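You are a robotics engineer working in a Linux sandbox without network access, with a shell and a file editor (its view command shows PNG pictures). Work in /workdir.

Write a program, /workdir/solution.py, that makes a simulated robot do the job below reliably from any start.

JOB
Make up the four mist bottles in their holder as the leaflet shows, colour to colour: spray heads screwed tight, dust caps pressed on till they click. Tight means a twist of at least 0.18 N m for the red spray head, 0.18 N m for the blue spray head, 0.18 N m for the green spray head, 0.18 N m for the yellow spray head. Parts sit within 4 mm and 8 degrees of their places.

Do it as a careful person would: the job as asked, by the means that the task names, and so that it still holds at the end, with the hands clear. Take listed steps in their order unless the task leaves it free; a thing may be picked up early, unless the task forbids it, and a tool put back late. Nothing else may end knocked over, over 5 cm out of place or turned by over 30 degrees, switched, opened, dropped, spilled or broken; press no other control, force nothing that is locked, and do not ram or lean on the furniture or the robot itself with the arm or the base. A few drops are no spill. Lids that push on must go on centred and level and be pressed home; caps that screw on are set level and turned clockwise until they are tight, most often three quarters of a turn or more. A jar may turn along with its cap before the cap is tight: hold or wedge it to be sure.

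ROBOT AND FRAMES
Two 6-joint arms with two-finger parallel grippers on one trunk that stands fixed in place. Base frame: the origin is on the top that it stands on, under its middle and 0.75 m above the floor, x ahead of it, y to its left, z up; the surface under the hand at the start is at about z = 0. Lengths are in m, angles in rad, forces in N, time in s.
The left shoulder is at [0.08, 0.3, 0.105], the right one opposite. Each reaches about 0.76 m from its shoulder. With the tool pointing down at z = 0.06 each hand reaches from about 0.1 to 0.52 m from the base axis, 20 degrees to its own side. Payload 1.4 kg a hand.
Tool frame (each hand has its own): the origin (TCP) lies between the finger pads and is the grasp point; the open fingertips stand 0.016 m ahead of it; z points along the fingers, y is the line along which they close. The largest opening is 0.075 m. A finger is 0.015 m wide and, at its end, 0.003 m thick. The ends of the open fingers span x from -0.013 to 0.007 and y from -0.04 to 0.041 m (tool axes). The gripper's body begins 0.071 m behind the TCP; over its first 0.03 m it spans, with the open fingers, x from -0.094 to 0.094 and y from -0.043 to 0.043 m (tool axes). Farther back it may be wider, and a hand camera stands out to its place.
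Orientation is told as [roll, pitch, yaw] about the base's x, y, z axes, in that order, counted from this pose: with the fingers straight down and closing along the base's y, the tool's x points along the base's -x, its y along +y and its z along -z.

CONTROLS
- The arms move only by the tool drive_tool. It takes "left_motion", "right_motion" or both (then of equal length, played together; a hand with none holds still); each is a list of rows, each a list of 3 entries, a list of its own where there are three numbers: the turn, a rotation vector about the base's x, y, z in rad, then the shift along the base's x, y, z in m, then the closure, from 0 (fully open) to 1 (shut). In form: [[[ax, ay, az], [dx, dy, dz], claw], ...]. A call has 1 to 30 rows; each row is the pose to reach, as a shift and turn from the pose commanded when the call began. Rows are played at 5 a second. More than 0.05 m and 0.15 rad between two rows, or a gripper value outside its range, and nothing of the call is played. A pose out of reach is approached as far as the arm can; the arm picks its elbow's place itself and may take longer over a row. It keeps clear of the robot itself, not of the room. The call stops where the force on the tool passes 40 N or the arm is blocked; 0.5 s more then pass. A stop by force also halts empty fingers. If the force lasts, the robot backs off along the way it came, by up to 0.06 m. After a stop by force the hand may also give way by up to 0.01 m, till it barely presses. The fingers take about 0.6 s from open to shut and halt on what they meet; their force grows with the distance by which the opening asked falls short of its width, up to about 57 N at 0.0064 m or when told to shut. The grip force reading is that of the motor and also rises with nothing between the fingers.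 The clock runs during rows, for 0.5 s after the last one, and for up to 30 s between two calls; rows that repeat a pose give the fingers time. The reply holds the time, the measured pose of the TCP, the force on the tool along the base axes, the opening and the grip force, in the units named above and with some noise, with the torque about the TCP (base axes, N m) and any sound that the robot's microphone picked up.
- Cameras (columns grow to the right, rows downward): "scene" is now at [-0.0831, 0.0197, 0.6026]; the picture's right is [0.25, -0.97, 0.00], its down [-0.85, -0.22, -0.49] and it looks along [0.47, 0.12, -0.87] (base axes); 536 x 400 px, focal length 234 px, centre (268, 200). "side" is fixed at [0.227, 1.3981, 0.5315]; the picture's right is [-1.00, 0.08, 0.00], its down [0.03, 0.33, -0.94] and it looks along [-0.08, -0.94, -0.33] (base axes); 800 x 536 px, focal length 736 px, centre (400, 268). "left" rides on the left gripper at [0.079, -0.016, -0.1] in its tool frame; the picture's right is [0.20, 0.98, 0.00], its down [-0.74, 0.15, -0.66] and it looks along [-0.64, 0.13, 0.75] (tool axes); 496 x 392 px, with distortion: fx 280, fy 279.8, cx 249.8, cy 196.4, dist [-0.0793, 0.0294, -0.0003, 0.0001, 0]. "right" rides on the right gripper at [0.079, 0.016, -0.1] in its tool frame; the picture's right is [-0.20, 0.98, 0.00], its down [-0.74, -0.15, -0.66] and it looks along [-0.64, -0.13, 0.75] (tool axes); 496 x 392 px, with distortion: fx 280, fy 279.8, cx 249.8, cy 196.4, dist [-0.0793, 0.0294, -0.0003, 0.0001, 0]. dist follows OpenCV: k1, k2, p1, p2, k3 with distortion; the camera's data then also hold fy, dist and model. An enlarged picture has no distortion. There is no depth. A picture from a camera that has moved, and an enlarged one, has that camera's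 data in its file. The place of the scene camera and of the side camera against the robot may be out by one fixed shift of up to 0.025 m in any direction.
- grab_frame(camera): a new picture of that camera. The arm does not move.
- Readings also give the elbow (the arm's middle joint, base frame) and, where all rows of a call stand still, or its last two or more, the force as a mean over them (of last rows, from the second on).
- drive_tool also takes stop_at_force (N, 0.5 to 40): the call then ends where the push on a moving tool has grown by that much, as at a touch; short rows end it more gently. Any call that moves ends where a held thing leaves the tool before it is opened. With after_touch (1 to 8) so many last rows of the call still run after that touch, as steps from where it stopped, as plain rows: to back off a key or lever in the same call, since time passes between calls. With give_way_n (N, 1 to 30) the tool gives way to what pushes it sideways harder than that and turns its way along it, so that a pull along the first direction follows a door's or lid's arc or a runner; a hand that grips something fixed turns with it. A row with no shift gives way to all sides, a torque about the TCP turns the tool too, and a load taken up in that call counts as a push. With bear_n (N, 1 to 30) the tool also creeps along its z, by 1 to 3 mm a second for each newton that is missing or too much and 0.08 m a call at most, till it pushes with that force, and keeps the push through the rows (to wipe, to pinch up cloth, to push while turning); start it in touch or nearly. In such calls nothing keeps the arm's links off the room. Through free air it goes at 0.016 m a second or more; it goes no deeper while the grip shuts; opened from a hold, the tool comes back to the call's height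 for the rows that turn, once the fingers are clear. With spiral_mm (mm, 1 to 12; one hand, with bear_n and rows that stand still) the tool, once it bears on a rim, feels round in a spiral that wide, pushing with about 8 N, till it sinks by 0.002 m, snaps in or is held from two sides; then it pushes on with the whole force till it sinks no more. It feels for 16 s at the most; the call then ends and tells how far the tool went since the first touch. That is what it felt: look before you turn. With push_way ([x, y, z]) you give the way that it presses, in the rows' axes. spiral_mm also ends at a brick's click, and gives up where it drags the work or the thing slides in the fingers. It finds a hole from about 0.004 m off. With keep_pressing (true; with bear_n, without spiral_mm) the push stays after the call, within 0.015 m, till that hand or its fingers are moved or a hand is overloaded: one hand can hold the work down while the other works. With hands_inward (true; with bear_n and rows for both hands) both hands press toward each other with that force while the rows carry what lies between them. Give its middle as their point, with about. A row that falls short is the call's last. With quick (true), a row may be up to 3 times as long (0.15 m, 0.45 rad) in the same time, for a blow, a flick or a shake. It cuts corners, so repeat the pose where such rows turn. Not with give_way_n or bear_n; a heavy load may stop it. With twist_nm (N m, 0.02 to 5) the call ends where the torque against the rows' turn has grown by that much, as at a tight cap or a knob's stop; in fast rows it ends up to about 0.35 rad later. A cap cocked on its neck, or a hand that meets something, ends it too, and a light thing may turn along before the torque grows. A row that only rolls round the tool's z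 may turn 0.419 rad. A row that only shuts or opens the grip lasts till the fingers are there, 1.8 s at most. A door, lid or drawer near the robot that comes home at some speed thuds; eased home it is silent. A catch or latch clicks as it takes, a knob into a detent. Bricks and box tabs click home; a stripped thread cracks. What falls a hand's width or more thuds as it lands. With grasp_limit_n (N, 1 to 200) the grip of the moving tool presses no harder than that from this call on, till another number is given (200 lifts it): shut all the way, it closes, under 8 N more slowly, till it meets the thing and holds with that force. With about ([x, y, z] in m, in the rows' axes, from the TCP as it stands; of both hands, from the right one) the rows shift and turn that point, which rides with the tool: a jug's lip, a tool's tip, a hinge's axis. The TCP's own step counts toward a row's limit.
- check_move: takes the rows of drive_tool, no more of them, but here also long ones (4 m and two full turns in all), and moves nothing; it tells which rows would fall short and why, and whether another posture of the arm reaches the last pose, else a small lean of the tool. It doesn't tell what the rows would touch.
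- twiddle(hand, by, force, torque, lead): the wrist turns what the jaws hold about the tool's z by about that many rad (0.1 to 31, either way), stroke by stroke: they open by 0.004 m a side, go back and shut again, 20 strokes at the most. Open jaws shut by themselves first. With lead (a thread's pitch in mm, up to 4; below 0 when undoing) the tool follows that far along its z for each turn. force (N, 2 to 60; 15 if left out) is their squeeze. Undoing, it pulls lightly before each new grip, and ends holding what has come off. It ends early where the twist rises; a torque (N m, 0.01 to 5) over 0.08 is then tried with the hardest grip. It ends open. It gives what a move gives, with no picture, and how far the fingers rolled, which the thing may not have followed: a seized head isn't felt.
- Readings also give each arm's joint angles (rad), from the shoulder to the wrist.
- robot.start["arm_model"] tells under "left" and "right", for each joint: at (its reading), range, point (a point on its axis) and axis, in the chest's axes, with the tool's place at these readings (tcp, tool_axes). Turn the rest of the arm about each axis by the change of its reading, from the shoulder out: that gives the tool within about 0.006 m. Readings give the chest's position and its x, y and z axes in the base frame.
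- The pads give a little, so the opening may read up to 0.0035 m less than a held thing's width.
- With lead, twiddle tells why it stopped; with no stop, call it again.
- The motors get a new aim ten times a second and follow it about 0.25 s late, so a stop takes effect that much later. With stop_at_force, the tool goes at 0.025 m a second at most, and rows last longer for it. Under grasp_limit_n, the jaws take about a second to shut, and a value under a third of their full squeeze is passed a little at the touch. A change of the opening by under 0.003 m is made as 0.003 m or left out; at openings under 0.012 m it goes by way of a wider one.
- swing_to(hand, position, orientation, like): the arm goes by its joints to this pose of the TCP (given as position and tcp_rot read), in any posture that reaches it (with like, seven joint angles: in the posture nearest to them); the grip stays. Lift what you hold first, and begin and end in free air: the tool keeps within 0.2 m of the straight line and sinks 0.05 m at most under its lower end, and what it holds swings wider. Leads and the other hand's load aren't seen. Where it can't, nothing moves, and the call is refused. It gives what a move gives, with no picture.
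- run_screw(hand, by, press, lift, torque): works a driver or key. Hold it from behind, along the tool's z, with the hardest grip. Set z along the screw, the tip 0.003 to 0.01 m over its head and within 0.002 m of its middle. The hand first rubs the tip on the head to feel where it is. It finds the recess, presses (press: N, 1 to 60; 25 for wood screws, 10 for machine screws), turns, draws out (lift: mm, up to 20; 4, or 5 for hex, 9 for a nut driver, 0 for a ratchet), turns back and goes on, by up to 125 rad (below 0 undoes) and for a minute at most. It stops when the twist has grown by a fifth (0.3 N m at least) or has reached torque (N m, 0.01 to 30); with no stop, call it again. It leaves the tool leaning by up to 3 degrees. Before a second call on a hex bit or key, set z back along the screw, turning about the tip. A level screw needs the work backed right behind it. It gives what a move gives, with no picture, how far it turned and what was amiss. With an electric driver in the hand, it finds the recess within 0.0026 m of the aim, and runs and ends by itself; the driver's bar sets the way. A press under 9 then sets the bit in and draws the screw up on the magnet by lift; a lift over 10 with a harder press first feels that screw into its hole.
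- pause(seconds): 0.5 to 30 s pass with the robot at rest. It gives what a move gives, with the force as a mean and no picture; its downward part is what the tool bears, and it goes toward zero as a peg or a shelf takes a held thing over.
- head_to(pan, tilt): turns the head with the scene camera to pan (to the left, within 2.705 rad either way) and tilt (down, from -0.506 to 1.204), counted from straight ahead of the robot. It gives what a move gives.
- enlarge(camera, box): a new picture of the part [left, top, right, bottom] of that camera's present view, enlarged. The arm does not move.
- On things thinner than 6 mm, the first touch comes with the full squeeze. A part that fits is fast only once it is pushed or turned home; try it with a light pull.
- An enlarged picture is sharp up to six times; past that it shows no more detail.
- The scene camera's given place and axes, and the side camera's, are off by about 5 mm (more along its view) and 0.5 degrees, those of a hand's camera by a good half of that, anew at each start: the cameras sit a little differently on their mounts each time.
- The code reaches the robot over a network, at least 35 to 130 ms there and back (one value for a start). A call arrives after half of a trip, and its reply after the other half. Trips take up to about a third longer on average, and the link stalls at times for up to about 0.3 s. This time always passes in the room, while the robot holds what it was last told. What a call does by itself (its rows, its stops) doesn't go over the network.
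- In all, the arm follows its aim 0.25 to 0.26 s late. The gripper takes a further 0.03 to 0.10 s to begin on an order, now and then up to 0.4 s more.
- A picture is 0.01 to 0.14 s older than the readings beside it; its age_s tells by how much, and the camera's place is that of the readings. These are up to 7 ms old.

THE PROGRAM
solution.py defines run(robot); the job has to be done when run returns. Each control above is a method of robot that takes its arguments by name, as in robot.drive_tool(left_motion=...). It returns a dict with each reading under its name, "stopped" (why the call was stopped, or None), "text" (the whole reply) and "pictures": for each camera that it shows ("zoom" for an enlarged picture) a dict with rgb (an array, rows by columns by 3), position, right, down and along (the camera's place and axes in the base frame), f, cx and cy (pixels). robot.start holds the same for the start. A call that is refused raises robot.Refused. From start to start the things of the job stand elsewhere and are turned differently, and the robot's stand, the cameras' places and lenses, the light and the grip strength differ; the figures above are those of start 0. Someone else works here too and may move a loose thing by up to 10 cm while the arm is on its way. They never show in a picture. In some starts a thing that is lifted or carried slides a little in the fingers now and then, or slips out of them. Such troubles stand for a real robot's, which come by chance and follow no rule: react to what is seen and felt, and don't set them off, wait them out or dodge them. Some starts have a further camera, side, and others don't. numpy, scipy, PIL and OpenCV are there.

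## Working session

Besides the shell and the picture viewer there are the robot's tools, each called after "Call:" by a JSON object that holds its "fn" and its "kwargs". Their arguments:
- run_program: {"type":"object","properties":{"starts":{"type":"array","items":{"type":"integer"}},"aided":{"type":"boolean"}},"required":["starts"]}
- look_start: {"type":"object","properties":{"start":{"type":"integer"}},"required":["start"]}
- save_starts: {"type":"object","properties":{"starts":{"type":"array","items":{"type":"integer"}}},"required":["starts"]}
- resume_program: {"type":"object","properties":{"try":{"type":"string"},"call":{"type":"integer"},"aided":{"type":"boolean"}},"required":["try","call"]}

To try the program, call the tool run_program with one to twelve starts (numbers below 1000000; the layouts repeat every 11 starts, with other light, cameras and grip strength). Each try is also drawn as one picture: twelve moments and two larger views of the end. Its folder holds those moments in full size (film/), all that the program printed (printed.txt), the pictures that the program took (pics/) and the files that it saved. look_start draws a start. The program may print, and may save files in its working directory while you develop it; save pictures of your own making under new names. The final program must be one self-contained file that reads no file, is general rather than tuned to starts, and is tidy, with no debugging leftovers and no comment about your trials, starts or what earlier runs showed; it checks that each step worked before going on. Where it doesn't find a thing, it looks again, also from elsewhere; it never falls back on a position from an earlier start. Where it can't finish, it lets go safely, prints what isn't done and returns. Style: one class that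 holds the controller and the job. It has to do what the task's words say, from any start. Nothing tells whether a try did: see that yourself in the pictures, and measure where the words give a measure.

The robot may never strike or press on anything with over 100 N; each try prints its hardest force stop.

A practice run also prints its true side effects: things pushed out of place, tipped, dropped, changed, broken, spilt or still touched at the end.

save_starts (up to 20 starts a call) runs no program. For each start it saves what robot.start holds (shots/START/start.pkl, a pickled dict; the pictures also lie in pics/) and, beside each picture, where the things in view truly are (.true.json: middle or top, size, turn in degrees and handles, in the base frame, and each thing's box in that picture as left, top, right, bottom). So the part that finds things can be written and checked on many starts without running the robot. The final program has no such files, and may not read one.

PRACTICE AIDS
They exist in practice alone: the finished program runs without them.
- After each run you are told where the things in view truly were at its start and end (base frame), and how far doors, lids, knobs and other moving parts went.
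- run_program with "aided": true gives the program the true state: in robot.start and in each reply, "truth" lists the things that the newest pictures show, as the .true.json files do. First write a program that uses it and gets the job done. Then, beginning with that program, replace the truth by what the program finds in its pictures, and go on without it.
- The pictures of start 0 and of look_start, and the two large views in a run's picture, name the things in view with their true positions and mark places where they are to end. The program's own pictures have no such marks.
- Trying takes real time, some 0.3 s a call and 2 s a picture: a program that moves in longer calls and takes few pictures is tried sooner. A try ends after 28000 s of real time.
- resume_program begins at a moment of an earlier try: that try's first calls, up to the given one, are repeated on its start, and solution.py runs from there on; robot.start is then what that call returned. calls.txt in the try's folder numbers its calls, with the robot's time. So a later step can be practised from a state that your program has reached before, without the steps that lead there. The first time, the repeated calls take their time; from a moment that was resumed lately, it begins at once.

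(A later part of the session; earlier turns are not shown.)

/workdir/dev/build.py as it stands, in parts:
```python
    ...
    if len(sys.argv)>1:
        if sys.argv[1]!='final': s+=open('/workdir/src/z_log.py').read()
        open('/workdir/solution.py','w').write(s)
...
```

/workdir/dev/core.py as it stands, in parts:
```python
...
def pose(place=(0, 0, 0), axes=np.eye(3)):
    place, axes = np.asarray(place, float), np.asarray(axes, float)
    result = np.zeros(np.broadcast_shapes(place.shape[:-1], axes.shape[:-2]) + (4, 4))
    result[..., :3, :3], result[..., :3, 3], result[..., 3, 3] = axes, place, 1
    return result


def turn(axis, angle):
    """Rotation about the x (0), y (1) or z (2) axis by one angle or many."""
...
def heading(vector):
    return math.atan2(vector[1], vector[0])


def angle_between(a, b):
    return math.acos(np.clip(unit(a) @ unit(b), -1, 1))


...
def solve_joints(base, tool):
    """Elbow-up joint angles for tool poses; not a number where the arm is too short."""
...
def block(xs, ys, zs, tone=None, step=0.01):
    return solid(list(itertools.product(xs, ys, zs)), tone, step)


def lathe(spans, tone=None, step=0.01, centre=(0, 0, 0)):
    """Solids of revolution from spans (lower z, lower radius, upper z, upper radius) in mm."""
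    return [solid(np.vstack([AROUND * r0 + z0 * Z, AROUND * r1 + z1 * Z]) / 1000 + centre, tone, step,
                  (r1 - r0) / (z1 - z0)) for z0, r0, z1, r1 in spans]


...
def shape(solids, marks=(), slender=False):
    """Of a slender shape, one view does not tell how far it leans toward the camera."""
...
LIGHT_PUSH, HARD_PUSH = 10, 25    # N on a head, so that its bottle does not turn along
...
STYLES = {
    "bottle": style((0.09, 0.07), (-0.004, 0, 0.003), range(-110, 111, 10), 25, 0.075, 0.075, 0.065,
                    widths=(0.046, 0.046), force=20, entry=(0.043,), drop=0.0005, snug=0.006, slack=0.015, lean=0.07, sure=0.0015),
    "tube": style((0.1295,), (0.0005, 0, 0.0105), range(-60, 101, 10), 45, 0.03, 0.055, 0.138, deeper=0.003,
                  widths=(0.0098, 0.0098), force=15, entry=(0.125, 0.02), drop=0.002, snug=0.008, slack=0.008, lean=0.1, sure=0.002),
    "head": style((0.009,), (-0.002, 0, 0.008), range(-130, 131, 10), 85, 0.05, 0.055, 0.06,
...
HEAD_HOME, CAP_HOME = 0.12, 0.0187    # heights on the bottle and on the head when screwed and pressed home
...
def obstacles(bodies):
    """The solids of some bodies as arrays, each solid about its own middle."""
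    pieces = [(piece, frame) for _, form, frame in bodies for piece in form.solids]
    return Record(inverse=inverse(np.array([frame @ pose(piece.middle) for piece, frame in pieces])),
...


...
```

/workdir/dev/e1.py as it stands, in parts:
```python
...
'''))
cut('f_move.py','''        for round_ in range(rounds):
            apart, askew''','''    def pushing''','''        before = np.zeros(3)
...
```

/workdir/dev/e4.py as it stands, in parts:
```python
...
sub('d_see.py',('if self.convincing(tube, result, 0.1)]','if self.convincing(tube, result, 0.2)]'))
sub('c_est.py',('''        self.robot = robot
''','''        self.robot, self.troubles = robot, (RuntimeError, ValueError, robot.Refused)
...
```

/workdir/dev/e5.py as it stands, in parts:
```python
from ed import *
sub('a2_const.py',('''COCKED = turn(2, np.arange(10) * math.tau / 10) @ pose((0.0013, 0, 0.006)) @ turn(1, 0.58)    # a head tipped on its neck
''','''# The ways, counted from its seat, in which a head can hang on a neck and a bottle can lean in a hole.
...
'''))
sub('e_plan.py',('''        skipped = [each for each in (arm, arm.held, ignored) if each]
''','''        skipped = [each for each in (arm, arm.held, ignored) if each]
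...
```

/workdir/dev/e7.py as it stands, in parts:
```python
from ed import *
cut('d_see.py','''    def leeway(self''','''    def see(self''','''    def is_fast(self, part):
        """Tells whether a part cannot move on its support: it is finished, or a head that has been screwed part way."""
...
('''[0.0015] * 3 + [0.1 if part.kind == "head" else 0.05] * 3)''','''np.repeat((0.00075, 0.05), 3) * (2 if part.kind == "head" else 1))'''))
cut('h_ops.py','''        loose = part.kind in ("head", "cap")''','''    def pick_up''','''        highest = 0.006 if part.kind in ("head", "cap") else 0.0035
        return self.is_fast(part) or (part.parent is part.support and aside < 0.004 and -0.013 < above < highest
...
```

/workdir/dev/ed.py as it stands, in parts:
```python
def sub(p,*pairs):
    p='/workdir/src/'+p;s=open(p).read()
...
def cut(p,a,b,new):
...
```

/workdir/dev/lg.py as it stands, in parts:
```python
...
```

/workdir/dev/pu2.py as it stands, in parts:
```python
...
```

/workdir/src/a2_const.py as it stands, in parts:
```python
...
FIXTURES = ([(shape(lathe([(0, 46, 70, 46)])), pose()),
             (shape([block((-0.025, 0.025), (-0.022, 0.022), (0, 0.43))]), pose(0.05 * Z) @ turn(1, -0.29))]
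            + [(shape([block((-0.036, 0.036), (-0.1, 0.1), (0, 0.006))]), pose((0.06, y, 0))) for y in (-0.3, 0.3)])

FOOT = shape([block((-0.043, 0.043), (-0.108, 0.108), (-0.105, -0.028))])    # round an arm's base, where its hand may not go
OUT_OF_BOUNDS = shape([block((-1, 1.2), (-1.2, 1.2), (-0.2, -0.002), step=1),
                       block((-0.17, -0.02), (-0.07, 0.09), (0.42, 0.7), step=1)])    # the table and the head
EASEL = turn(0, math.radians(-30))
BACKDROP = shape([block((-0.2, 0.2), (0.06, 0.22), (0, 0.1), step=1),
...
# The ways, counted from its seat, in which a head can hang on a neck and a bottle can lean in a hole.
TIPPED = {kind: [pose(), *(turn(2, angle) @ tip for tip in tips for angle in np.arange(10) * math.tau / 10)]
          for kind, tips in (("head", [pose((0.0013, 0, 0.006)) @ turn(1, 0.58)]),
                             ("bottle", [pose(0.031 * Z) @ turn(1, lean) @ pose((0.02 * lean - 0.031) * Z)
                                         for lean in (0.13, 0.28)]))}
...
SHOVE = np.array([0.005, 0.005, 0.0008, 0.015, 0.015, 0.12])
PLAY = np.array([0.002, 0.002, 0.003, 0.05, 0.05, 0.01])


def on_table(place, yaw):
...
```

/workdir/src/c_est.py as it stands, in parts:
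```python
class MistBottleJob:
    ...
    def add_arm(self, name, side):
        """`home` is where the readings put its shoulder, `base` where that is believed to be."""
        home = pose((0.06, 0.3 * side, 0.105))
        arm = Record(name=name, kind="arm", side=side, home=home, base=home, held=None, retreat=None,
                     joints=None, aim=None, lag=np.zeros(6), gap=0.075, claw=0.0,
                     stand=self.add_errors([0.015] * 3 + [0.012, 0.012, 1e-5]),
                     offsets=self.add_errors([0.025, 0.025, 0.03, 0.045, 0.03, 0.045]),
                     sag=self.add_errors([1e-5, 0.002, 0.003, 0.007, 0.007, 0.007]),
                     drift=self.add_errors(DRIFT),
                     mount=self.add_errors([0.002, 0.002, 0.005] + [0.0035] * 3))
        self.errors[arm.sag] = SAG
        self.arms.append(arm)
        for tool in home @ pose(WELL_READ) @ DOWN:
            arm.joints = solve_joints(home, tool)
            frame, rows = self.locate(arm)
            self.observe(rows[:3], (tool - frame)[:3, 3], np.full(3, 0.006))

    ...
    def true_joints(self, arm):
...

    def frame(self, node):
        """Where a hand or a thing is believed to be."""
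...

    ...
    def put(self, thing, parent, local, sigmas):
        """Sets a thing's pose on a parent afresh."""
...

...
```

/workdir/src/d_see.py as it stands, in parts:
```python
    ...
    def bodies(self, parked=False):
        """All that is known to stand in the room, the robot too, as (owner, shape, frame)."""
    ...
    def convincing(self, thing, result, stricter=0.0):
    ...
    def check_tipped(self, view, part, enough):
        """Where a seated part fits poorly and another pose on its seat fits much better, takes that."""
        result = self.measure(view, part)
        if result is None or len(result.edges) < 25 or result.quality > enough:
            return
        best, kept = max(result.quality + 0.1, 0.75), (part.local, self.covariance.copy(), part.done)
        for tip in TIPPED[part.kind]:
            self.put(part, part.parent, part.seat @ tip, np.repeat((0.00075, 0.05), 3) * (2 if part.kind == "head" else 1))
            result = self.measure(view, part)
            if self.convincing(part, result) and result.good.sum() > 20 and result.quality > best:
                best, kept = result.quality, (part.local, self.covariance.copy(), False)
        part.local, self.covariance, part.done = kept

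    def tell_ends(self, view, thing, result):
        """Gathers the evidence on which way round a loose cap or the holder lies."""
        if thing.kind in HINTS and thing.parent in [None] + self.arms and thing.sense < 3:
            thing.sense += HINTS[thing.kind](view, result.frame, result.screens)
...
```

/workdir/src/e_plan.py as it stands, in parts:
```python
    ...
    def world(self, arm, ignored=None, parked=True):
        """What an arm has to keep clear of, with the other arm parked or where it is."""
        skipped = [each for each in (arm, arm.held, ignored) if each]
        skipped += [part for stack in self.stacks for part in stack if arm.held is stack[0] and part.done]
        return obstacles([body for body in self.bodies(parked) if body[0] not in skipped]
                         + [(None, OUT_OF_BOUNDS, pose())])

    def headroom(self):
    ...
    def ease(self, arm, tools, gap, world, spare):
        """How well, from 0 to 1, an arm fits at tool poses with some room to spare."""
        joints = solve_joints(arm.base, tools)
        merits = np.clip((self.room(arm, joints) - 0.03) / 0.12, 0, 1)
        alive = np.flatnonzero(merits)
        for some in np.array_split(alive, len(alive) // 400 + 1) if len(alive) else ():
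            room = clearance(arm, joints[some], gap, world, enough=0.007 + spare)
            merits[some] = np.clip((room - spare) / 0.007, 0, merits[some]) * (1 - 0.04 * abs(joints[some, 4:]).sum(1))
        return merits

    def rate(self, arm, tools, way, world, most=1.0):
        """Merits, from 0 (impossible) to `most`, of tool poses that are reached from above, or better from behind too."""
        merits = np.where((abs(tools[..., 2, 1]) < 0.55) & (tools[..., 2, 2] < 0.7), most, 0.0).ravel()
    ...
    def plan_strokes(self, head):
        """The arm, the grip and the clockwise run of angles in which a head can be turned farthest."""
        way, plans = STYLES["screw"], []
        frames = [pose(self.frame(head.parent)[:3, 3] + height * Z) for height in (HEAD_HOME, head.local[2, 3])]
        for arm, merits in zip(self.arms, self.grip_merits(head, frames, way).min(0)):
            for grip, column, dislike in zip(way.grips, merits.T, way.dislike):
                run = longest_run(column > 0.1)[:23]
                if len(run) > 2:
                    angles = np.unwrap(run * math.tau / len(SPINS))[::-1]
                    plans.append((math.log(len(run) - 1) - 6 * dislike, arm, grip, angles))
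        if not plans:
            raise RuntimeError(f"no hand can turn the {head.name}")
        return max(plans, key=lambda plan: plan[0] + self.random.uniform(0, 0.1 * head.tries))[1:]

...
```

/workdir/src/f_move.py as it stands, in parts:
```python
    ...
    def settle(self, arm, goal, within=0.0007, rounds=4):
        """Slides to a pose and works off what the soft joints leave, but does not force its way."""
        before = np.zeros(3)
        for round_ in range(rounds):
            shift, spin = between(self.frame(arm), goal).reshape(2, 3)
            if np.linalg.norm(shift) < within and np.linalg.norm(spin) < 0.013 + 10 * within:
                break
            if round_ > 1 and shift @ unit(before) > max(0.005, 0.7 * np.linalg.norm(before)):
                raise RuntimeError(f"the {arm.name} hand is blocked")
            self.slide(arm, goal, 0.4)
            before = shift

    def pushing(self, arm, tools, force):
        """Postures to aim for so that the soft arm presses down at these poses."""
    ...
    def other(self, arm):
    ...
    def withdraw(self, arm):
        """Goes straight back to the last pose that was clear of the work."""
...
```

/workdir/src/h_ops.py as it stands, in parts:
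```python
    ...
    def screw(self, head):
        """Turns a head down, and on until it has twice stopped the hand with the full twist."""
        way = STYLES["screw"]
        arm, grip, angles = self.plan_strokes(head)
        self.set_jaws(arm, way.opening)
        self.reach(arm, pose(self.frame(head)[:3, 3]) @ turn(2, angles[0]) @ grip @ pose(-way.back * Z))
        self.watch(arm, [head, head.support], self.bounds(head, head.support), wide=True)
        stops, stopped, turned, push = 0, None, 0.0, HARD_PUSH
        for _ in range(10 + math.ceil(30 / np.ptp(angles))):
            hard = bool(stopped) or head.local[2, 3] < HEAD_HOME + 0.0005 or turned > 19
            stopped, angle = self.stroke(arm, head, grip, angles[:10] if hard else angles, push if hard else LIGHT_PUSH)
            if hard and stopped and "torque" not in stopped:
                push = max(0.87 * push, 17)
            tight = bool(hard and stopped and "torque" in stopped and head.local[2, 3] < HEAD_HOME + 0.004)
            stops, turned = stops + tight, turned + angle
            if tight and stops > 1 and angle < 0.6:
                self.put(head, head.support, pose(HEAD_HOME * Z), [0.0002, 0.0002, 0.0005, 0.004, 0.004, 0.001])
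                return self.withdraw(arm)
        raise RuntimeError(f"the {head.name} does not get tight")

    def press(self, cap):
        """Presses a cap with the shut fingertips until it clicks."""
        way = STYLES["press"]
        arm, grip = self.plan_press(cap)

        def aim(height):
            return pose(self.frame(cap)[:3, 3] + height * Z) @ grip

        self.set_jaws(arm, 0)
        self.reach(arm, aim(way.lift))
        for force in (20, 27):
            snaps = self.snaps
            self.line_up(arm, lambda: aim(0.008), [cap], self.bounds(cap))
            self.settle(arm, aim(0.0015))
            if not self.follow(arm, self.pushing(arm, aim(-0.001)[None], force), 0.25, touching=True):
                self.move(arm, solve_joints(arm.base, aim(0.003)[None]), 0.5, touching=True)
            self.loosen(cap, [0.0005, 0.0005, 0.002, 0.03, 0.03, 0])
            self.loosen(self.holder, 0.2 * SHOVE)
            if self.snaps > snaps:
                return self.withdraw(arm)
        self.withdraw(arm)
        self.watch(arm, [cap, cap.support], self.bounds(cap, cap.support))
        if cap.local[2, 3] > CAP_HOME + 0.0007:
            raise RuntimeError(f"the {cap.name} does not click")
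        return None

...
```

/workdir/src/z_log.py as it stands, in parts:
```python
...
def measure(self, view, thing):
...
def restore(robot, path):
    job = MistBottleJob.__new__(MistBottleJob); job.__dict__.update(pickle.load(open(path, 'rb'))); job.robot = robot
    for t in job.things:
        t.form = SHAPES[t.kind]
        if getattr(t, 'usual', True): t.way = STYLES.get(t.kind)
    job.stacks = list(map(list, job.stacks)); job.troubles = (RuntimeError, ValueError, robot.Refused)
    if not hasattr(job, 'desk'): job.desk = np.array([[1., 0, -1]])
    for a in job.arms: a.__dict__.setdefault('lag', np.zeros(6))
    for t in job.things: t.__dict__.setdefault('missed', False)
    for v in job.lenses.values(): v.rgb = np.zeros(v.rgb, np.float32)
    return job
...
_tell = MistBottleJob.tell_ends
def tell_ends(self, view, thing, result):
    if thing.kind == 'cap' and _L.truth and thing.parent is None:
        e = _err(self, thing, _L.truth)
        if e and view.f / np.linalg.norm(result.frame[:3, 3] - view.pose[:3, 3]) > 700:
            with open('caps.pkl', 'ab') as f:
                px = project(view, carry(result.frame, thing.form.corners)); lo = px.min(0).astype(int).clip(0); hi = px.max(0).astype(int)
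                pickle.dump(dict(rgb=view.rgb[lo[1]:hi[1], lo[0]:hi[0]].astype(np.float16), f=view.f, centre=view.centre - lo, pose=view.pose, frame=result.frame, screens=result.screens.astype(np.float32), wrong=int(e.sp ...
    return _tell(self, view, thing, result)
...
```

```bash
cd /workdir/dev; export PYTHONPATH=$PYTHONPATH:/workdir/dev:/workdir; python lg.py 045_start92 625-645 'see#' | cut -c1-160; python lg.py 045_start95 296-306 'see#' | cut -c1-160; python pu2.py 045_start95:307-316 | cut -c1-200;  python pu2.py 045_start92:617-627 | cut -c1-200; grep -n "625 8" ../runs/045_start92/log.txt | cut -c1-200
```

```text
625 -> 0.00105
625 !! settle RuntimeError('the right arm does not reach')
625 !! line_up RuntimeError('the right arm does not reach')
625 !! put_down RuntimeError('the right arm does not reach')
625 !! deliver RuntimeError('the right arm does not reach')
625 !! attend RuntimeError('the right arm does not reach')
625 recover
627 left [-0.6 0.5 1.4] [-0.1 -0 0.4] F [-2.3, 4.6, -1.0]
627 attend blue spray head
627 let_go right
627 plan_relay blue spray head ? [[0.0], [1.0]] .
627 -> 0.98 [143 136.7 18.9] cpu 1.2
627 lay_aside right [143 136.7 18.9]
627 -> [0 0 0.] 0.979
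627 route left [0.0, -0.9, 2.0, -0.2, 0.0, 0.0] 2 legs cpu 0.1
629 route right [1.41, 0.37, 1.56, 0.76, -0.0, 0.02] 2 legs cpu 0.2
635 left [-0.3 -1.8 -1.4] [-0.2 0.1 -0.1] F [-0.6, 0.2, -0.3]
639 left [1.1 -0.1 0.2] [0.2 -0.2 -0.3] F [1.8, 4.0, 0.1]
639 release right None [141.7 136.5 18.9] [0.0, 0.0, 0.0, 0.01, 0.01, 0.06]
640 gap 0.0499 0.1
641 left [-0.2 0.9 2.2] [0.3 -0 0.1] F [-0.1, 0.0, -0.4]
642 attend blue mist bottle
642 -> 0.0003718 -0.0002586 0.007055
642 attend green spray head
642 -> 0.1326 -0.1425 1.859
642 pick_up green spray head
642 plan_relay green spray head ?  .
642 -> 0.94 [337 383.3 18.9] cpu 0.6
642 -> left ? [-7.5 0 5.6] cpu 1.1
643 gap 0.0504 0.0
643 route right [0.0, -0.9, 2.0, -0.2, 0.0, 0.0] 2 legs cpu 0.1
645 route left [-1.41, 0.12, 1.9, 1.14, -0.1, 1.39] 2 legs cpu 0.2
296 -> 0.00318
296 take_view left [0.29, 0.25, 0.15]
296 route left [0.84, -0.64, 2.28, 1.4, 0.94, -0.35] 1 legs
298 -> 0.002975
298 -> 0.002975
302 left [-0.5 0.5 3.8] [0.5 -0.1 0.1] F [0.0, 0.5, 1.1]
303 -> 0.002985
304 -> 0.002982
304 take_view left [0.29, 0.25, 0.15]
304 route left [0.84, -0.64, 2.28, 1.4, 0.94, -0.35] 1 legs
306 -> 0.002861
306 route left [0.0, -0.9, 2.0, -0.2, 0.0, 0.0] 2 legs cpu 0.1
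307 l 11 [56. 91. 85.] [ 0.99 -0.57 -0.27] [] [283.7 363.7 279.8] [-0.83 -0.64  1.96  0.97  0.71 -0.14] [-0.7, 0.0, -0.8] [-0.03, 0.02, 0.0] 
308 l 13 [-14. -63. 279.] [ 0.34 -1.19  0.21] [] [271.  304.1 560.5] [-0.07 -0.91  2.01 -0.26  1.53  0.06] [-0.8, -0.8, 0.7] [0.04, 0.03, 0.03] 
309 r 2 [-1.  1.  9.] [ 0.02 -0.01 -0.  ] [] [294.  242.8 278.6] [ 1.35  0.43  1.42 -0.22  2.26 -0.01] [-0.4, 0.1, -0.8] [-0.02, 0.01, -0.01] 
310 r 2 [-0. -1. -1.] [ 0. -0. -0.] [] [293.8 243.5 280.9] [ 1.35  0.43  1.42 -0.24  2.26 -0.02] [0.4, 0.7, 0.3] [0.02, 0.0, -0.03] 
311 r 2 [ 1. -1. -0.] [-0.01  0.01 -0.  ] [] [295.  242.1 278.5] [ 1.34  0.43  1.42 -0.22  2.26 -0.01] [-0.4, -1.6, -1.7] [0.03, -0.06, -0.02] 
312 r 2 [-2.  1. -1.] [ 0. -0.  0.] [] [293.4 243.1 278.9] [ 1.35  0.43  1.42 -0.22  2.26 -0.01] [-0.8, -0.6, -0.2] [-0.01, 0.04, -0.01] 
313 r 8 [  -1.    1. -107.] [-0. -0.  0.] [] [293.1 245.3 177.1] [ 1.35  0.53  1.7  -0.61  2.26 -0.01] [0.4, 0.6, 1.0] [-0.03, 0.01, -0.03] 
314 r 2 [-1. -1. -5.] [-0.02  0.    0.  ] [] [292.  244.5 173.1] [ 1.35  0.53  1.71 -0.61  2.26 -0.01] [0.0, 0.8, 0.7] [0.02, -0.02, 0.02] 
617 r 10 [-87. 120. -67.] [-0.94 -0.15  0.34] [] [264.   89.1 214.5] [ 1.49  0.42  1.69  0.69  2.93 -1.89] [0.9, -1.1, -0.1] [0.02, 0.01, 0.01] 
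619 r 4 [ -2.   4. -33.] [ 0.   -0.   -0.02] [] [262.4  94.3 182.7] [ 1.49  0.51  1.67  0.72  2.94 -1.77] [0.7, -1.4, -0.6] [-0.03, 0.03, 0.02] 
620 r 2 [-1. -3. -4.] [-0.01 -0.   -0.  ] [] [261.6  92.8 178.8] [ 1.5   0.52  1.68  0.71  2.94 -1.77] [-0.8, 1.4, -1.2] [0.02, 0.05, 0.01] 
621 r 2 [0. 1. 5.] [0.01 0.01 0.  ] [] [261.3  92.4 179.5] [ 1.5   0.52  1.68  0.73  2.94 -1.76] [0.1, -1.5, 0.0] [0.02, 0.0, 0.0] 
624 l 20 [ -92. -161. -302.] [-1.28  1.76 -0.57] [] [192.2 142.3 238.8] [ 0.19 -0.85  2.21  1.06  0.95  1.19] [-0.8, 0.4, 0.3] [0.01, -0.05, 0.0] 
627 r 4 [ 2. -2. 33.] [ 0.01 -0.    0.01] [] [263.2  90.3 211.5] [ 1.49  0.45  1.65  0.76  2.94 -1.82] [-2.3, 4.6, -1.0] [-0.01, -0.02, -0.03] 
964:[625 882s]      see#625 left f1176 0.5s bhe:0.83/2 ~bbo:0.44/1 ~tu:0.87/1 | bhe E[ 3.1  0.8 -0.7] 0d 
965:[625 882s]      doubt blue spray head blue mist bottle -0.008
966:[625 882s]        -> 0.00105 cpu 0.0
967:[625 882s]      settle right [275.6  97.6 174.7]
968:[625 882s]       !! settle RuntimeError('the right arm does not reach')
969:[625 882s]      !! line_up RuntimeError('the right arm does not reach')
970:[625 882s]     !! put_down RuntimeError('the right arm does not reach')
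971:[625 882s]    !! deliver RuntimeError('the right arm does not reach')
972:[625 882s]   !! attend RuntimeError('the right arm does not reach')
973:[625 882s]  recover
```

```bash
cd /workdir/dev; export PYTHONPATH=$PYTHONPATH:/workdir/dev:/workdir; python lg.py 045_start87 1925-1985 'route|gap|left \[' | cut -c1-190 | head -50
```

```text
1925 -> 0.002935 0.007301 0.02078
1928 see#1928 right f262 0.3s ghe:0.82/1 yhe:0.83/3 gca:0.73/0 yca:0.77/0 gbo:0.94/1 ybo:0.88/2 | yca 
1928 -> 0.001361 0.006765 0.007463
1928 release right yellow spray head [0 0 20.] [0.0, 0.0, 0.0, 0.02, 0.02, 0.0]
1932 see#1932 right f684 0.3s ghe:0.87/1 yhe:0.87/3 ~gca:0.79/1 yca:0.92/5 ybo:0.87/0 | yca 
1932 -> 0.0006972 0.005733 0.07195
1932 press yellow dust cap
1939 see#1939 left f530 0.2s yhe:0.89/0 gca:0.99/0 yca:0.78/8 ybo:0.84/0 | yca 
1947 >> heard: snap
1949 inspect
1951 see#1951 scene f1257 0.4s rhe:0.97/0 bhe:0.98/0 rca:0.77/0 bca:0.80/1 ho:0.97/1 rbo:0.95/1 bbo:0.89/1 gbo:0.93/2 | rbo E[2.1 0.6 -0.2] 0d rhe E[2.2 0.9 0.9] 0d rca E[1.7 0.6 0.4] 1d 
1951 -> 0.001593 -0.0002764 0.005641
1951 -> 0.0001451 -0.008417 0.00331
1951 -> 0.0006278 -0.001526 0.01792
1952 see#1952 scene f1274 0.5s rhe:0.96/0 bhe:0.98/0 ghe:0.97/1 rca:0.77/0 bca:0.78/0 gca:0.77/1 ho:0.98/1 rbo:0.93/0 bbo:0.89/0 gbo:0.91/0 ybo:0.95/3 | bbo E[3 0.6 -0] 0d bhe E[2.7 0.6 1.1]
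1952 -> 0.001341 -7.992e-05 0.00482
1952 -> 0.0001893 -0.00833 0.004525
1952 -> 0.0001955 -0.001903 0.007242
1953 see#1953 scene f1299 0.5s rhe:0.94/0 bhe:0.98/0 ghe:0.96/0 yhe:0.96/0 bca:0.78/0 gca:0.75/0 ~yca:0.30/4 ho:0.97/3 rbo:0.89/0 bbo:0.90/1 gbo:0.91/0 ybo:0.90/0 | gbo E[2.4 0.6 0.2] 0d ghe
1953 -> 0.001458 0.0001672 0.002819
1953 -> 0.0001886 -0.008532 0.007662
1953 -> 4.835e-05 -0.001925 0.006483
1954 see#1954 scene f1240 0.4s bhe:0.98/0 ghe:0.96/0 yhe:0.97/0 bca:0.81/0 gca:0.76/0 ~yca:0.30/4 ho:0.99/2 bbo:0.91/0 gbo:0.92/0 ybo:0.90/0 | ybo E[2.9 1.1 -0.6] 0d yhe E[3 1.2 0.8] 0d yca 
1954 -> 0.0005723 -0.0006842 0.003906
1954 -> 0.000405 -0.008033 0.007498
1954 -> 0.00239 0.005781 0.03716
1954 lose yellow dust cap
1954 attend yellow dust cap
1954 find yellow dust cap
1955 see#1955 scene f989 0.6s rhe:0.98/0 bhe:0.99/0 ghe:0.97/0 yhe:0.96/0 rca:0.78/0 bca:0.76/0 gca:0.77/0 ~yca:0.50/4 ho:0.99/1 rbo:0.91/0 bbo:0.89/0 gbo:0.90/0 ybo:0.92/0 | ho E[2.4 0.6 0.
1956 see#1956 scene f678 0.1s ra:0.98/0 | ra 
1957 see#1957 scene f1389 0.3s ghe:0.96/0 yhe:0.96/0 gca:0.76/0 yca:0.77/6 gbo:0.89/0 ybo:0.87/0 | yca 
1957 -> 0.001002 -0.0007571 0.05204
1957 press yellow dust cap
1962 see#1962 left f532 0.2s yhe:0.90/0 gca:1.00/0 yca:0.73/3 ybo:0.91/1 | yca 
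1971 see#1971 left f536 0.2s yhe:0.90/0 gca:1.00/0 yca:0.76/1 ybo:0.91/1 | yca 
1981 see#1981 left f544 0.3s yhe:0.90/0 gca:0.99/0 yca:0.75/0 ~ho:0.87/1 ybo:0.91/1 | yca yhe E[3.5 1.1 0.6] 0d 
1981 inspect
1983 see#1983 scene f1257 0.4s rhe:0.96/1 bhe:0.98/0 rca:0.77/0 bca:0.79/0 ho:0.99/0 rbo:0.95/0 bbo:0.90/0 gbo:0.94/1 | rbo E[1.9 0.5 0.1] 0d rhe E[2 0.7 1.2] 0d rca E[1.6 0.3 0.7] 1d 
1983 -> 0.001538 -0.0002357 0.002663
1983 -> 9.82e-05 -0.008427 0.00343
1983 -> 0.0006006 -0.001518 0.01592
1984 see#1984 scene f1274 0.5s rhe:0.96/0 bhe:0.98/0 ghe:0.97/0 rca:0.77/0 bca:0.79/0 gca:0.76/0 ho:0.99/0 rbo:0.93/0 bbo:0.89/0 gbo:0.91/0 ybo:0.95/1 | bbo E[2.9 0.5 0.1] 0d bhe E[2.7 0.5 1
1984 -> 0.001281 -0.0001101 0.004159
1984 -> 0.0002036 -0.008305 0.00504
1984 -> 0.0001557 -0.001902 0.001794
1985 see#1985 scene f1299 0.5s rhe:0.94/0 bhe:0.98/0 ghe:0.96/0 yhe:0.96/0 bca:0.77/0 gca:0.76/0 yca:0.78/2 ho:0.98/2 rbo:0.90/0 bbo:0.90/0 gbo:0.91/0 ybo:0.90/0 | gbo E[2.4 0.6 0.2] 0d ghe 
1985 -> 0.001432 0.0001215 0.001436
1985 -> 0.0001961 -0.008507 0.007266
1985 -> 5.333e-05 -0.001919 0.005473
```

```bash
cd /workdir/dev; export PYTHONPATH=$PYTHONPATH:/workdir/dev:/workdir; cp -r ../src src_bak5; python - <<'E'
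from ed import *
sub('a2_const.py',
("""FOOT = shape([block((-0.043, 0.043), (-0.108, 0.108), (-0.105, -0.028))])    # round an arm's base, where its hand may not go
OUT_OF_BOUNDS = shape([block((-1, 1.2), (-1.2, 1.2), (-0.2, -0.002), step=1),
                       block((-0.17, -0.02), (-0.07, 0.09), (0.42, 0.7), step=1)])    # the table and the head
""","""# Where the hands may not go: round an arm's base, into the table, and close to the head, the trunk and the mast.
FOOT = shape([block((-0.043, 0.043), (-0.108, 0.108), (-0.105, -0.028))])
OUT_OF_BOUNDS = [(shape([block((-1, 1.2), (-1.2, 1.2), (-0.2, -0.002), step=1),
                         block((-0.17, -0.02), (-0.07, 0.09), (0.42, 0.7), step=1)] + lathe([(0, 56, 80, 56)])), pose()),
                 (shape([block((-0.034, 0.034), (-0.031, 0.031), (0, 0.43), step=1)]), FIXTURES[1][1])]
"""),
("turn(2, angle) @ tip for tip in tips","turn(2, angle) @ tip @ turn(2, -angle) for tip in tips"),
)
sub('e_plan.py',
("""        return obstacles([body for body in self.bodies(parked) if body[0] not in skipped]
                         + [(None, OUT_OF_BOUNDS, pose())])
""","""        return obstacles([body for body in self.bodies(parked) if body[0] not in skipped]
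                         + [(None, form, frame) for form, frame in OUT_OF_BOUNDS + [(FOOT, self.other(arm).base)]])
"""),
("""        \"\"\"How well, from 0 to 1, an arm fits at tool poses with some room to spare.\"\"\"""",
 """        \"\"\"How well, from 0 to 1, an arm fits at tool poses with some room to spare, away from where it was blocked.\"\"\""""),
("""(1 - 0.04 * abs(joints[some, 4:]).sum(1))
        return merits
""","""(1 - 0.04 * abs(joints[some, 4:]).sum(1))
        for posture in arm.barred:
            merits[alive] *= np.clip(abs(joints[alive] - posture).max(1) / 0.4, 0.2, 1) ** 2
        return merits
"""),
("""                    plans.append((math.log(len(run) - 1) - 6 * dislike, arm, grip, angles))
""","""                    tools = frames[0] @ turn(2, angles[:10]) @ grip
                    give = abs(self.pushing(arm, tools, HARD_PUSH) - solve_joints(arm.base, tools)).max()
                    plans.append((math.log(len(run) - 1) - 6 * (dislike + max(give - 0.13, 0)), arm, grip, angles))
"""),
("""the clockwise run of angles in which a head can be turned farthest.""","""the clockwise run of angles in which a head can be turned far and pressed firmly."""))
sub('c_est.py',("held=None, retreat=None,","held=None, retreat=None, barred=[],"))
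sub('f_move.py',("""                raise RuntimeError(f"the {arm.name} hand is blocked")
""","""                arm.barred += [] if arm.held else [solve_joints(arm.base, goal)]
                raise RuntimeError(f"the {arm.name} hand is blocked")
"""))
sub('h_ops.py',
("""            if hard and stopped and "torque" not in stopped:
                push = max(0.87 * push, 17)
""","""            if hard and stopped and "torque" not in stopped:
                push *= 0.9
            if push < 0.65 * HARD_PUSH:
                arm.barred.append(self.true_joints(arm))
                break
"""),
("""            if self.snaps > snaps:
                return self.withdraw(arm)
""","""            if self.snaps > snaps:
                self.put(cap, cap.support, pose(CAP_HOME * Z), HOME_PLAY)
                return self.withdraw(arm)
"""),
("pose(HEAD_HOME * Z), [0.0002, 0.0002, 0.0005, 0.004, 0.004, 0.001])","pose(HEAD_HOME * Z), HOME_PLAY)"))
sub('a2_const.py',("""PLAY = np.array([0.002, 0.002, 0.003, 0.05, 0.05, 0.01])
""","""PLAY = np.array([0.002, 0.002, 0.003, 0.05, 0.05, 0.01])
HOME_PLAY = np.array([0.0002, 0.0002, 0.0005, 0.004, 0.004, 0.001])    # of a part that is screwed or pressed home
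"""))
cut('d_see.py',"        best, kept = max(result.quality + 0.1","    def tell_ends","""        best, kept = max(result.quality + 0.1, 0.75), (part.local, self.covariance.copy(), part.done)
        spin, sigmas = turn(2, heading(part.local[:3, 0])), np.repeat((0.00075, 0.05), 3) * (1 + (part.kind == "head"))
        for tip in TIPPED[part.kind]:
            self.put(part, part.parent, part.seat @ tip @ spin, sigmas)
            result = self.measure(view, part)
            if self.convincing(part, result) and result.good.sum() > 20 and result.quality > best:
                upright = angle_between(result.frame[:3, 2], Z) < STYLES[part.kind].lean
                best, kept = result.quality, (part.local, self.covariance.copy(), part.done and upright)
        part.local, self.covariance, part.done = kept

""")
sub('z_log.py',("    for a in job.arms: a.__dict__.setdefault('lag', np.zeros(6))","    for a in job.arms: a.__dict__.setdefault('lag', np.zeros(6)); a.__dict__.setdefault('barred', [])"))
E
grep -n OUT_OF_BOUNDS ../src/*.py; sed -n '/def check_tipped/,/def tell_ends/p' ../src/d_see.py; python build.py; cat t11.py
```

```text
../src/a2_const.py:21:OUT_OF_BOUNDS = [(shape([block((-1, 1.2), (-1.2, 1.2), (-0.2, -0.002), step=1),
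../src/e_plan.py:8:                         + [(None, form, frame) for form, frame in OUT_OF_BOUNDS + [(FOOT, self.other(arm).base)]])
    def check_tipped(self, view, part, enough):
        """Where a seated part fits poorly and another pose on its seat fits much better, takes that."""
        result = self.measure(view, part)
        if result is None or len(result.edges) < 25 or result.quality > enough:
            return
        best, kept = max(result.quality + 0.1, 0.75), (part.local, self.covariance.copy(), part.done)
        spin, sigmas = turn(2, heading(part.local[:3, 0])), np.repeat((0.00075, 0.05), 3) * (1 + (part.kind == "head"))
        for tip in TIPPED[part.kind]:
            self.put(part, part.parent, part.seat @ tip @ spin, sigmas)
            result = self.measure(view, part)
            if self.convincing(part, result) and result.good.sum() > 20 and result.quality > best:
                upright = angle_between(result.frame[:3, 2], Z) < STYLES[part.kind].lean
                best, kept = result.quality, (part.local, self.covariance.copy(), part.done and upright)
        part.local, self.covariance, part.done = kept

    def tell_ends(self, view, thing, result):
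2133 lines
import os;os.environ['OPENBLAS_NUM_THREADS']='1'
from tools import *
import re,sys,traceback
def setq(job,arm,q): arm.joints=q-job.joint_errors(arm,q)
def go(job,arm,tool):
    q=solve_joints(arm.base,tool);r=job.route(arm,q);setq(job,arm,q);return len(r)
def sim(s):
    job=state(sorted(glob.glob(f'/workdir/runs/02[0-6]*_start{s}'))[-1]+'/ck/end.pkl')
    for a in job.arms: setq(job,a,PARK.copy())
    job.desk=ConvexHull(np.vstack([job.bounds(t) for t in job.things if t.known]+[carry(f,o.corners) for o,f in FIXTURES[2:]])[:,:2]).equations
    job.stacks=list(map(list,job.stacks));print('== start',s,'layout',s%11)
    while part:=job.next_part():
        if part.kind=='tube' and not any(t.done for t in job.tubes): job.share_out_tubes();part=job.next_part()
        t0=time.process_time();out=[];way=STYLES[part.kind]
        try:
            for k in range(3):
                arm,way,grip=job.plan_pick(part,job.goal(part));part.way=way;sp=([STYLES[part.kind]]+SPARE_STYLES[part.kind]);sp=[x is way for x in sp].index(True);T=job.frame(part)@grip;setq(job,job.other(arm),PARK.copy());arm.gap=way.opening
                m=job.rate(arm,T[None],way,job.world(arm,part))[0]
                n=go(job,arm,pose(job.standoff(arm,T,part))@T);setq(job,arm,solve_joints(arm.base,T));job.hand_over(part,arm);arm.held=part;arm.gap=way.widths[0]
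                setq(job,arm,solve_joints(arm.base,pose(way.lift*Z)@T))
                spin,merit=job.plan_place(arm,job.goal(part));merit*=sp==0;out.append(f'{arm.name[0]}{"*"*sp} L{math.degrees(math.asin(np.clip(part.local[0,2],-1,1))) if part.local[2,2]<0 else 180-math.degrees(math.asin(np.clip(part.local[0,2],-1,1))):.0f} {m:.2f}/{merit:.2f} r{n}')
                goal,par,loc=job.goal(part)@spin,part.support,part.seat@spin
                if merit<.1:
                    rest=job.plan_rest(arm,job.goal(part));out.append(f'rest{rest.merit:.2f}')
                    if rest.merit>merit+.05:
                        spin,merit=job.plan_place(arm,rest.frame);goal=loc=rest.frame@spin;par=None
                if merit<=0: raise RuntimeError('no place')
                T=goal@inverse(part.local);out.append(f'r{go(job,arm,pose(way.lift*Z)@T)}')
                setq(job,arm,solve_joints(arm.base,pose(job.standoff(arm,T,part))@T));arm.held=None;arm.gap=way.opening;job.put(part,par,loc,.1*PLAY)
                if par: break
            else: raise RuntimeError('loop')
            if part.kind=='head':
                arm,grip,ang=job.plan_strokes(part);out.append(f'screw {arm.name[0]} lean{math.degrees(math.acos(-grip[2,2])):.0f} arc{np.degrees(np.ptp(ang)):.0f}');part.local[2,3]=HEAD_HOME
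            if part.kind=='cap':
                arm,grip=job.plan_press(part);out.append(f'press {arm.name[0]} lean{math.degrees(math.acos(-grip[2,2])):.0f}')
            part.done=True
        except RuntimeError as e:
            out.append('!! '+str(e));part.tries+=3
            for a in job.arms:
                if a.held: a.held=None;job.put(part,part.support,part.seat,.1*PLAY);part.done=True
                setq(job,a,PARK.copy())
        if any('*' in o or '!!' in o or 'r0' in o for o in out) or time.process_time()-t0>8 or any(float(x)<.25 for o in out for x in re.findall(r'(?: |rest)(0\.\d\d)',o)): print(f' {(part.colour or " ")[0]}{part.kind[:2]} {time.process_time()-t0:3.0f}s',*out,flush=True)
for s in sys.argv[1:]: sim(int(s))
```

```bash
cd /workdir/dev; export PYTHONPATH=$PYTHONPATH:/workdir/dev:/workdir; grep -n "def state" -A14 tools.py; sed -i "s#    job=state(sorted(glob.glob(f'/workdir/runs/02\[0-6\]\*_start{s}'))\[-1\]+'/ck/end.pkl')#    job=state(min(glob.glob(f'/workdir/runs/04[45]_start{s}/ck/t*.pkl'),key=lambda f:int(f.split('/t')[-1][:-4])))#" t11.py; sed -i "s#    for a in job.arms: setq(job,a,PARK.copy())\$#    for a in job.arms: setq(job,a,PARK.copy());a.barred=[]#" t11.py; (timeout 560 python t11.py 85 86 87 88 89 90 > /tmp/o1.txt 2>&1 &  timeout 560 python t11.py 91 92 93 94 95 75 > /tmp/o2.txt 2>&1; wait); cat /tmp/o1.txt /tmp/o2.txt | cut -c1-150
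```

```text
47:def state(path,robot=None):
48-    job=MistBottleJob.__new__(MistBottleJob);job.__dict__.update(pickle.load(open(path,'rb')));job.robot=robot
49-    for t in job.things:
50-        t.form=SHAPES[t.kind]
51-        if getattr(t,"usual",True): t.way=STYLES.get(t.kind)
52-    job.stacks=list(map(list,job.stacks))
53-    for v in job.lenses.values(): v.rgb=np.zeros(v.rgb,np.float32)
54-    if hasattr(job,'view'): job.view.rgb=job.view.rgb.astype(np.float32)
55-    return job
56-def pic(d,n):
57-    ids=[int(l.split()[0]) for l in open(d+'/calls.txt') if 'enlarge' in l];fs=sorted(glob.glob(d+'/pics/*_zoom.json'),key=lambda f:int(f.split('/')[-1].split('_')[0]))
58-    return load(fs[ids.index(int(n)-1)-len(ids)])
59-def plots(sets,n=3,w=440,h=300,path='/tmp/a.png'):
60-    ims=[]
61-    for title,x,y in sets:
== start 85 layout 8
 rca   9s r** L-0 0.61/0.00 r2 rest0.87 r2 l L-90 0.87/0.96 r2 r2 press r lean20
== start 86 layout 9
== start 87 layout 10
 bhe   0s !! no grip takes the blue spray head to its place
 ghe   5s r* L75 0.50/0.00 r2 rest0.92 r3 r L-80 0.92/1.00 r3 r2 screw l lean20 arc100
 bhe   0s !! no grip takes the blue spray head to its place
 rca   2s r** L180 0.49/0.00 r2 rest0.86 r3 r L270 0.86/1.00 r2 r2 press l lean40
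 gca   5s l* L75 0.50/0.00 r1 rest0.74 r3 r L270 0.87/1.00 r1 r2 press l lean20
== start 88 layout 0
 gbo   6s l* L20 0.69/0.00 r2 rest0.95 r2 l L-20 1.00/0.98 r3 r2
 bhe   3s r* L125 0.99/0.00 r1 rest0.94 r2 r L270 0.94/0.95 r2 r2 screw l lean20 arc110
== start 89 layout 1
== start 90 layout 2
 rhe   6s r*** L115 0.43/0.00 r2 rest0.93 r2 l L270 0.95/0.99 r1 r2 screw r lean20 arc120
 ghe   5s r*** L142 0.57/0.00 r2 rest0.64 r3 r L-70 0.92/0.90 r2 r2 screw r lean20 arc110
== start 91 layout 3
 bhe   5s l* L125 0.44/0.00 r1 rest0.92 r3 l L-70 0.92/0.92 r3 r2 screw l lean15 arc100
 yhe   4s l* L255 0.99/0.00 r1 rest0.95 r2 r L270 0.96/1.00 r1 r2 screw l lean20 arc110
 rca   3s l** L180 0.81/0.00 r1 rest0.77 r2 l L-70 0.77/0.90 r2 r2 press l lean20
 bca   5s r* L225 0.50/0.00 r2 rest0.50 r1 r L270 0.88/0.96 r2 r2 press l lean20
== start 92 layout 4
 rhe   4s r*** L224 0.98/0.00 r2 rest0.96 r2 r L-90 0.97/0.96 r2 r2 screw l lean20 arc100
 bca   5s r*** L-34 0.43/0.00 r2 rest0.57 r1 r L-70 0.70/0.94 r2 r2 press l lean20
 gca   7s r** L0 0.69/0.00 r3 rest0.79 r3 l L-80 0.79/0.94 r2 r2 press r lean20
== start 93 layout 5
 ghe   3s l*** L222 0.52/0.00 r1 rest0.95 r2 l L-70 0.95/0.92 r2 r2 screw l lean15 arc130
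 yca   1s l L-80 0.19/0.93 r2 r2 press l lean20
== start 94 layout 6
== start 95 layout 7
== start 75 layout 9
```

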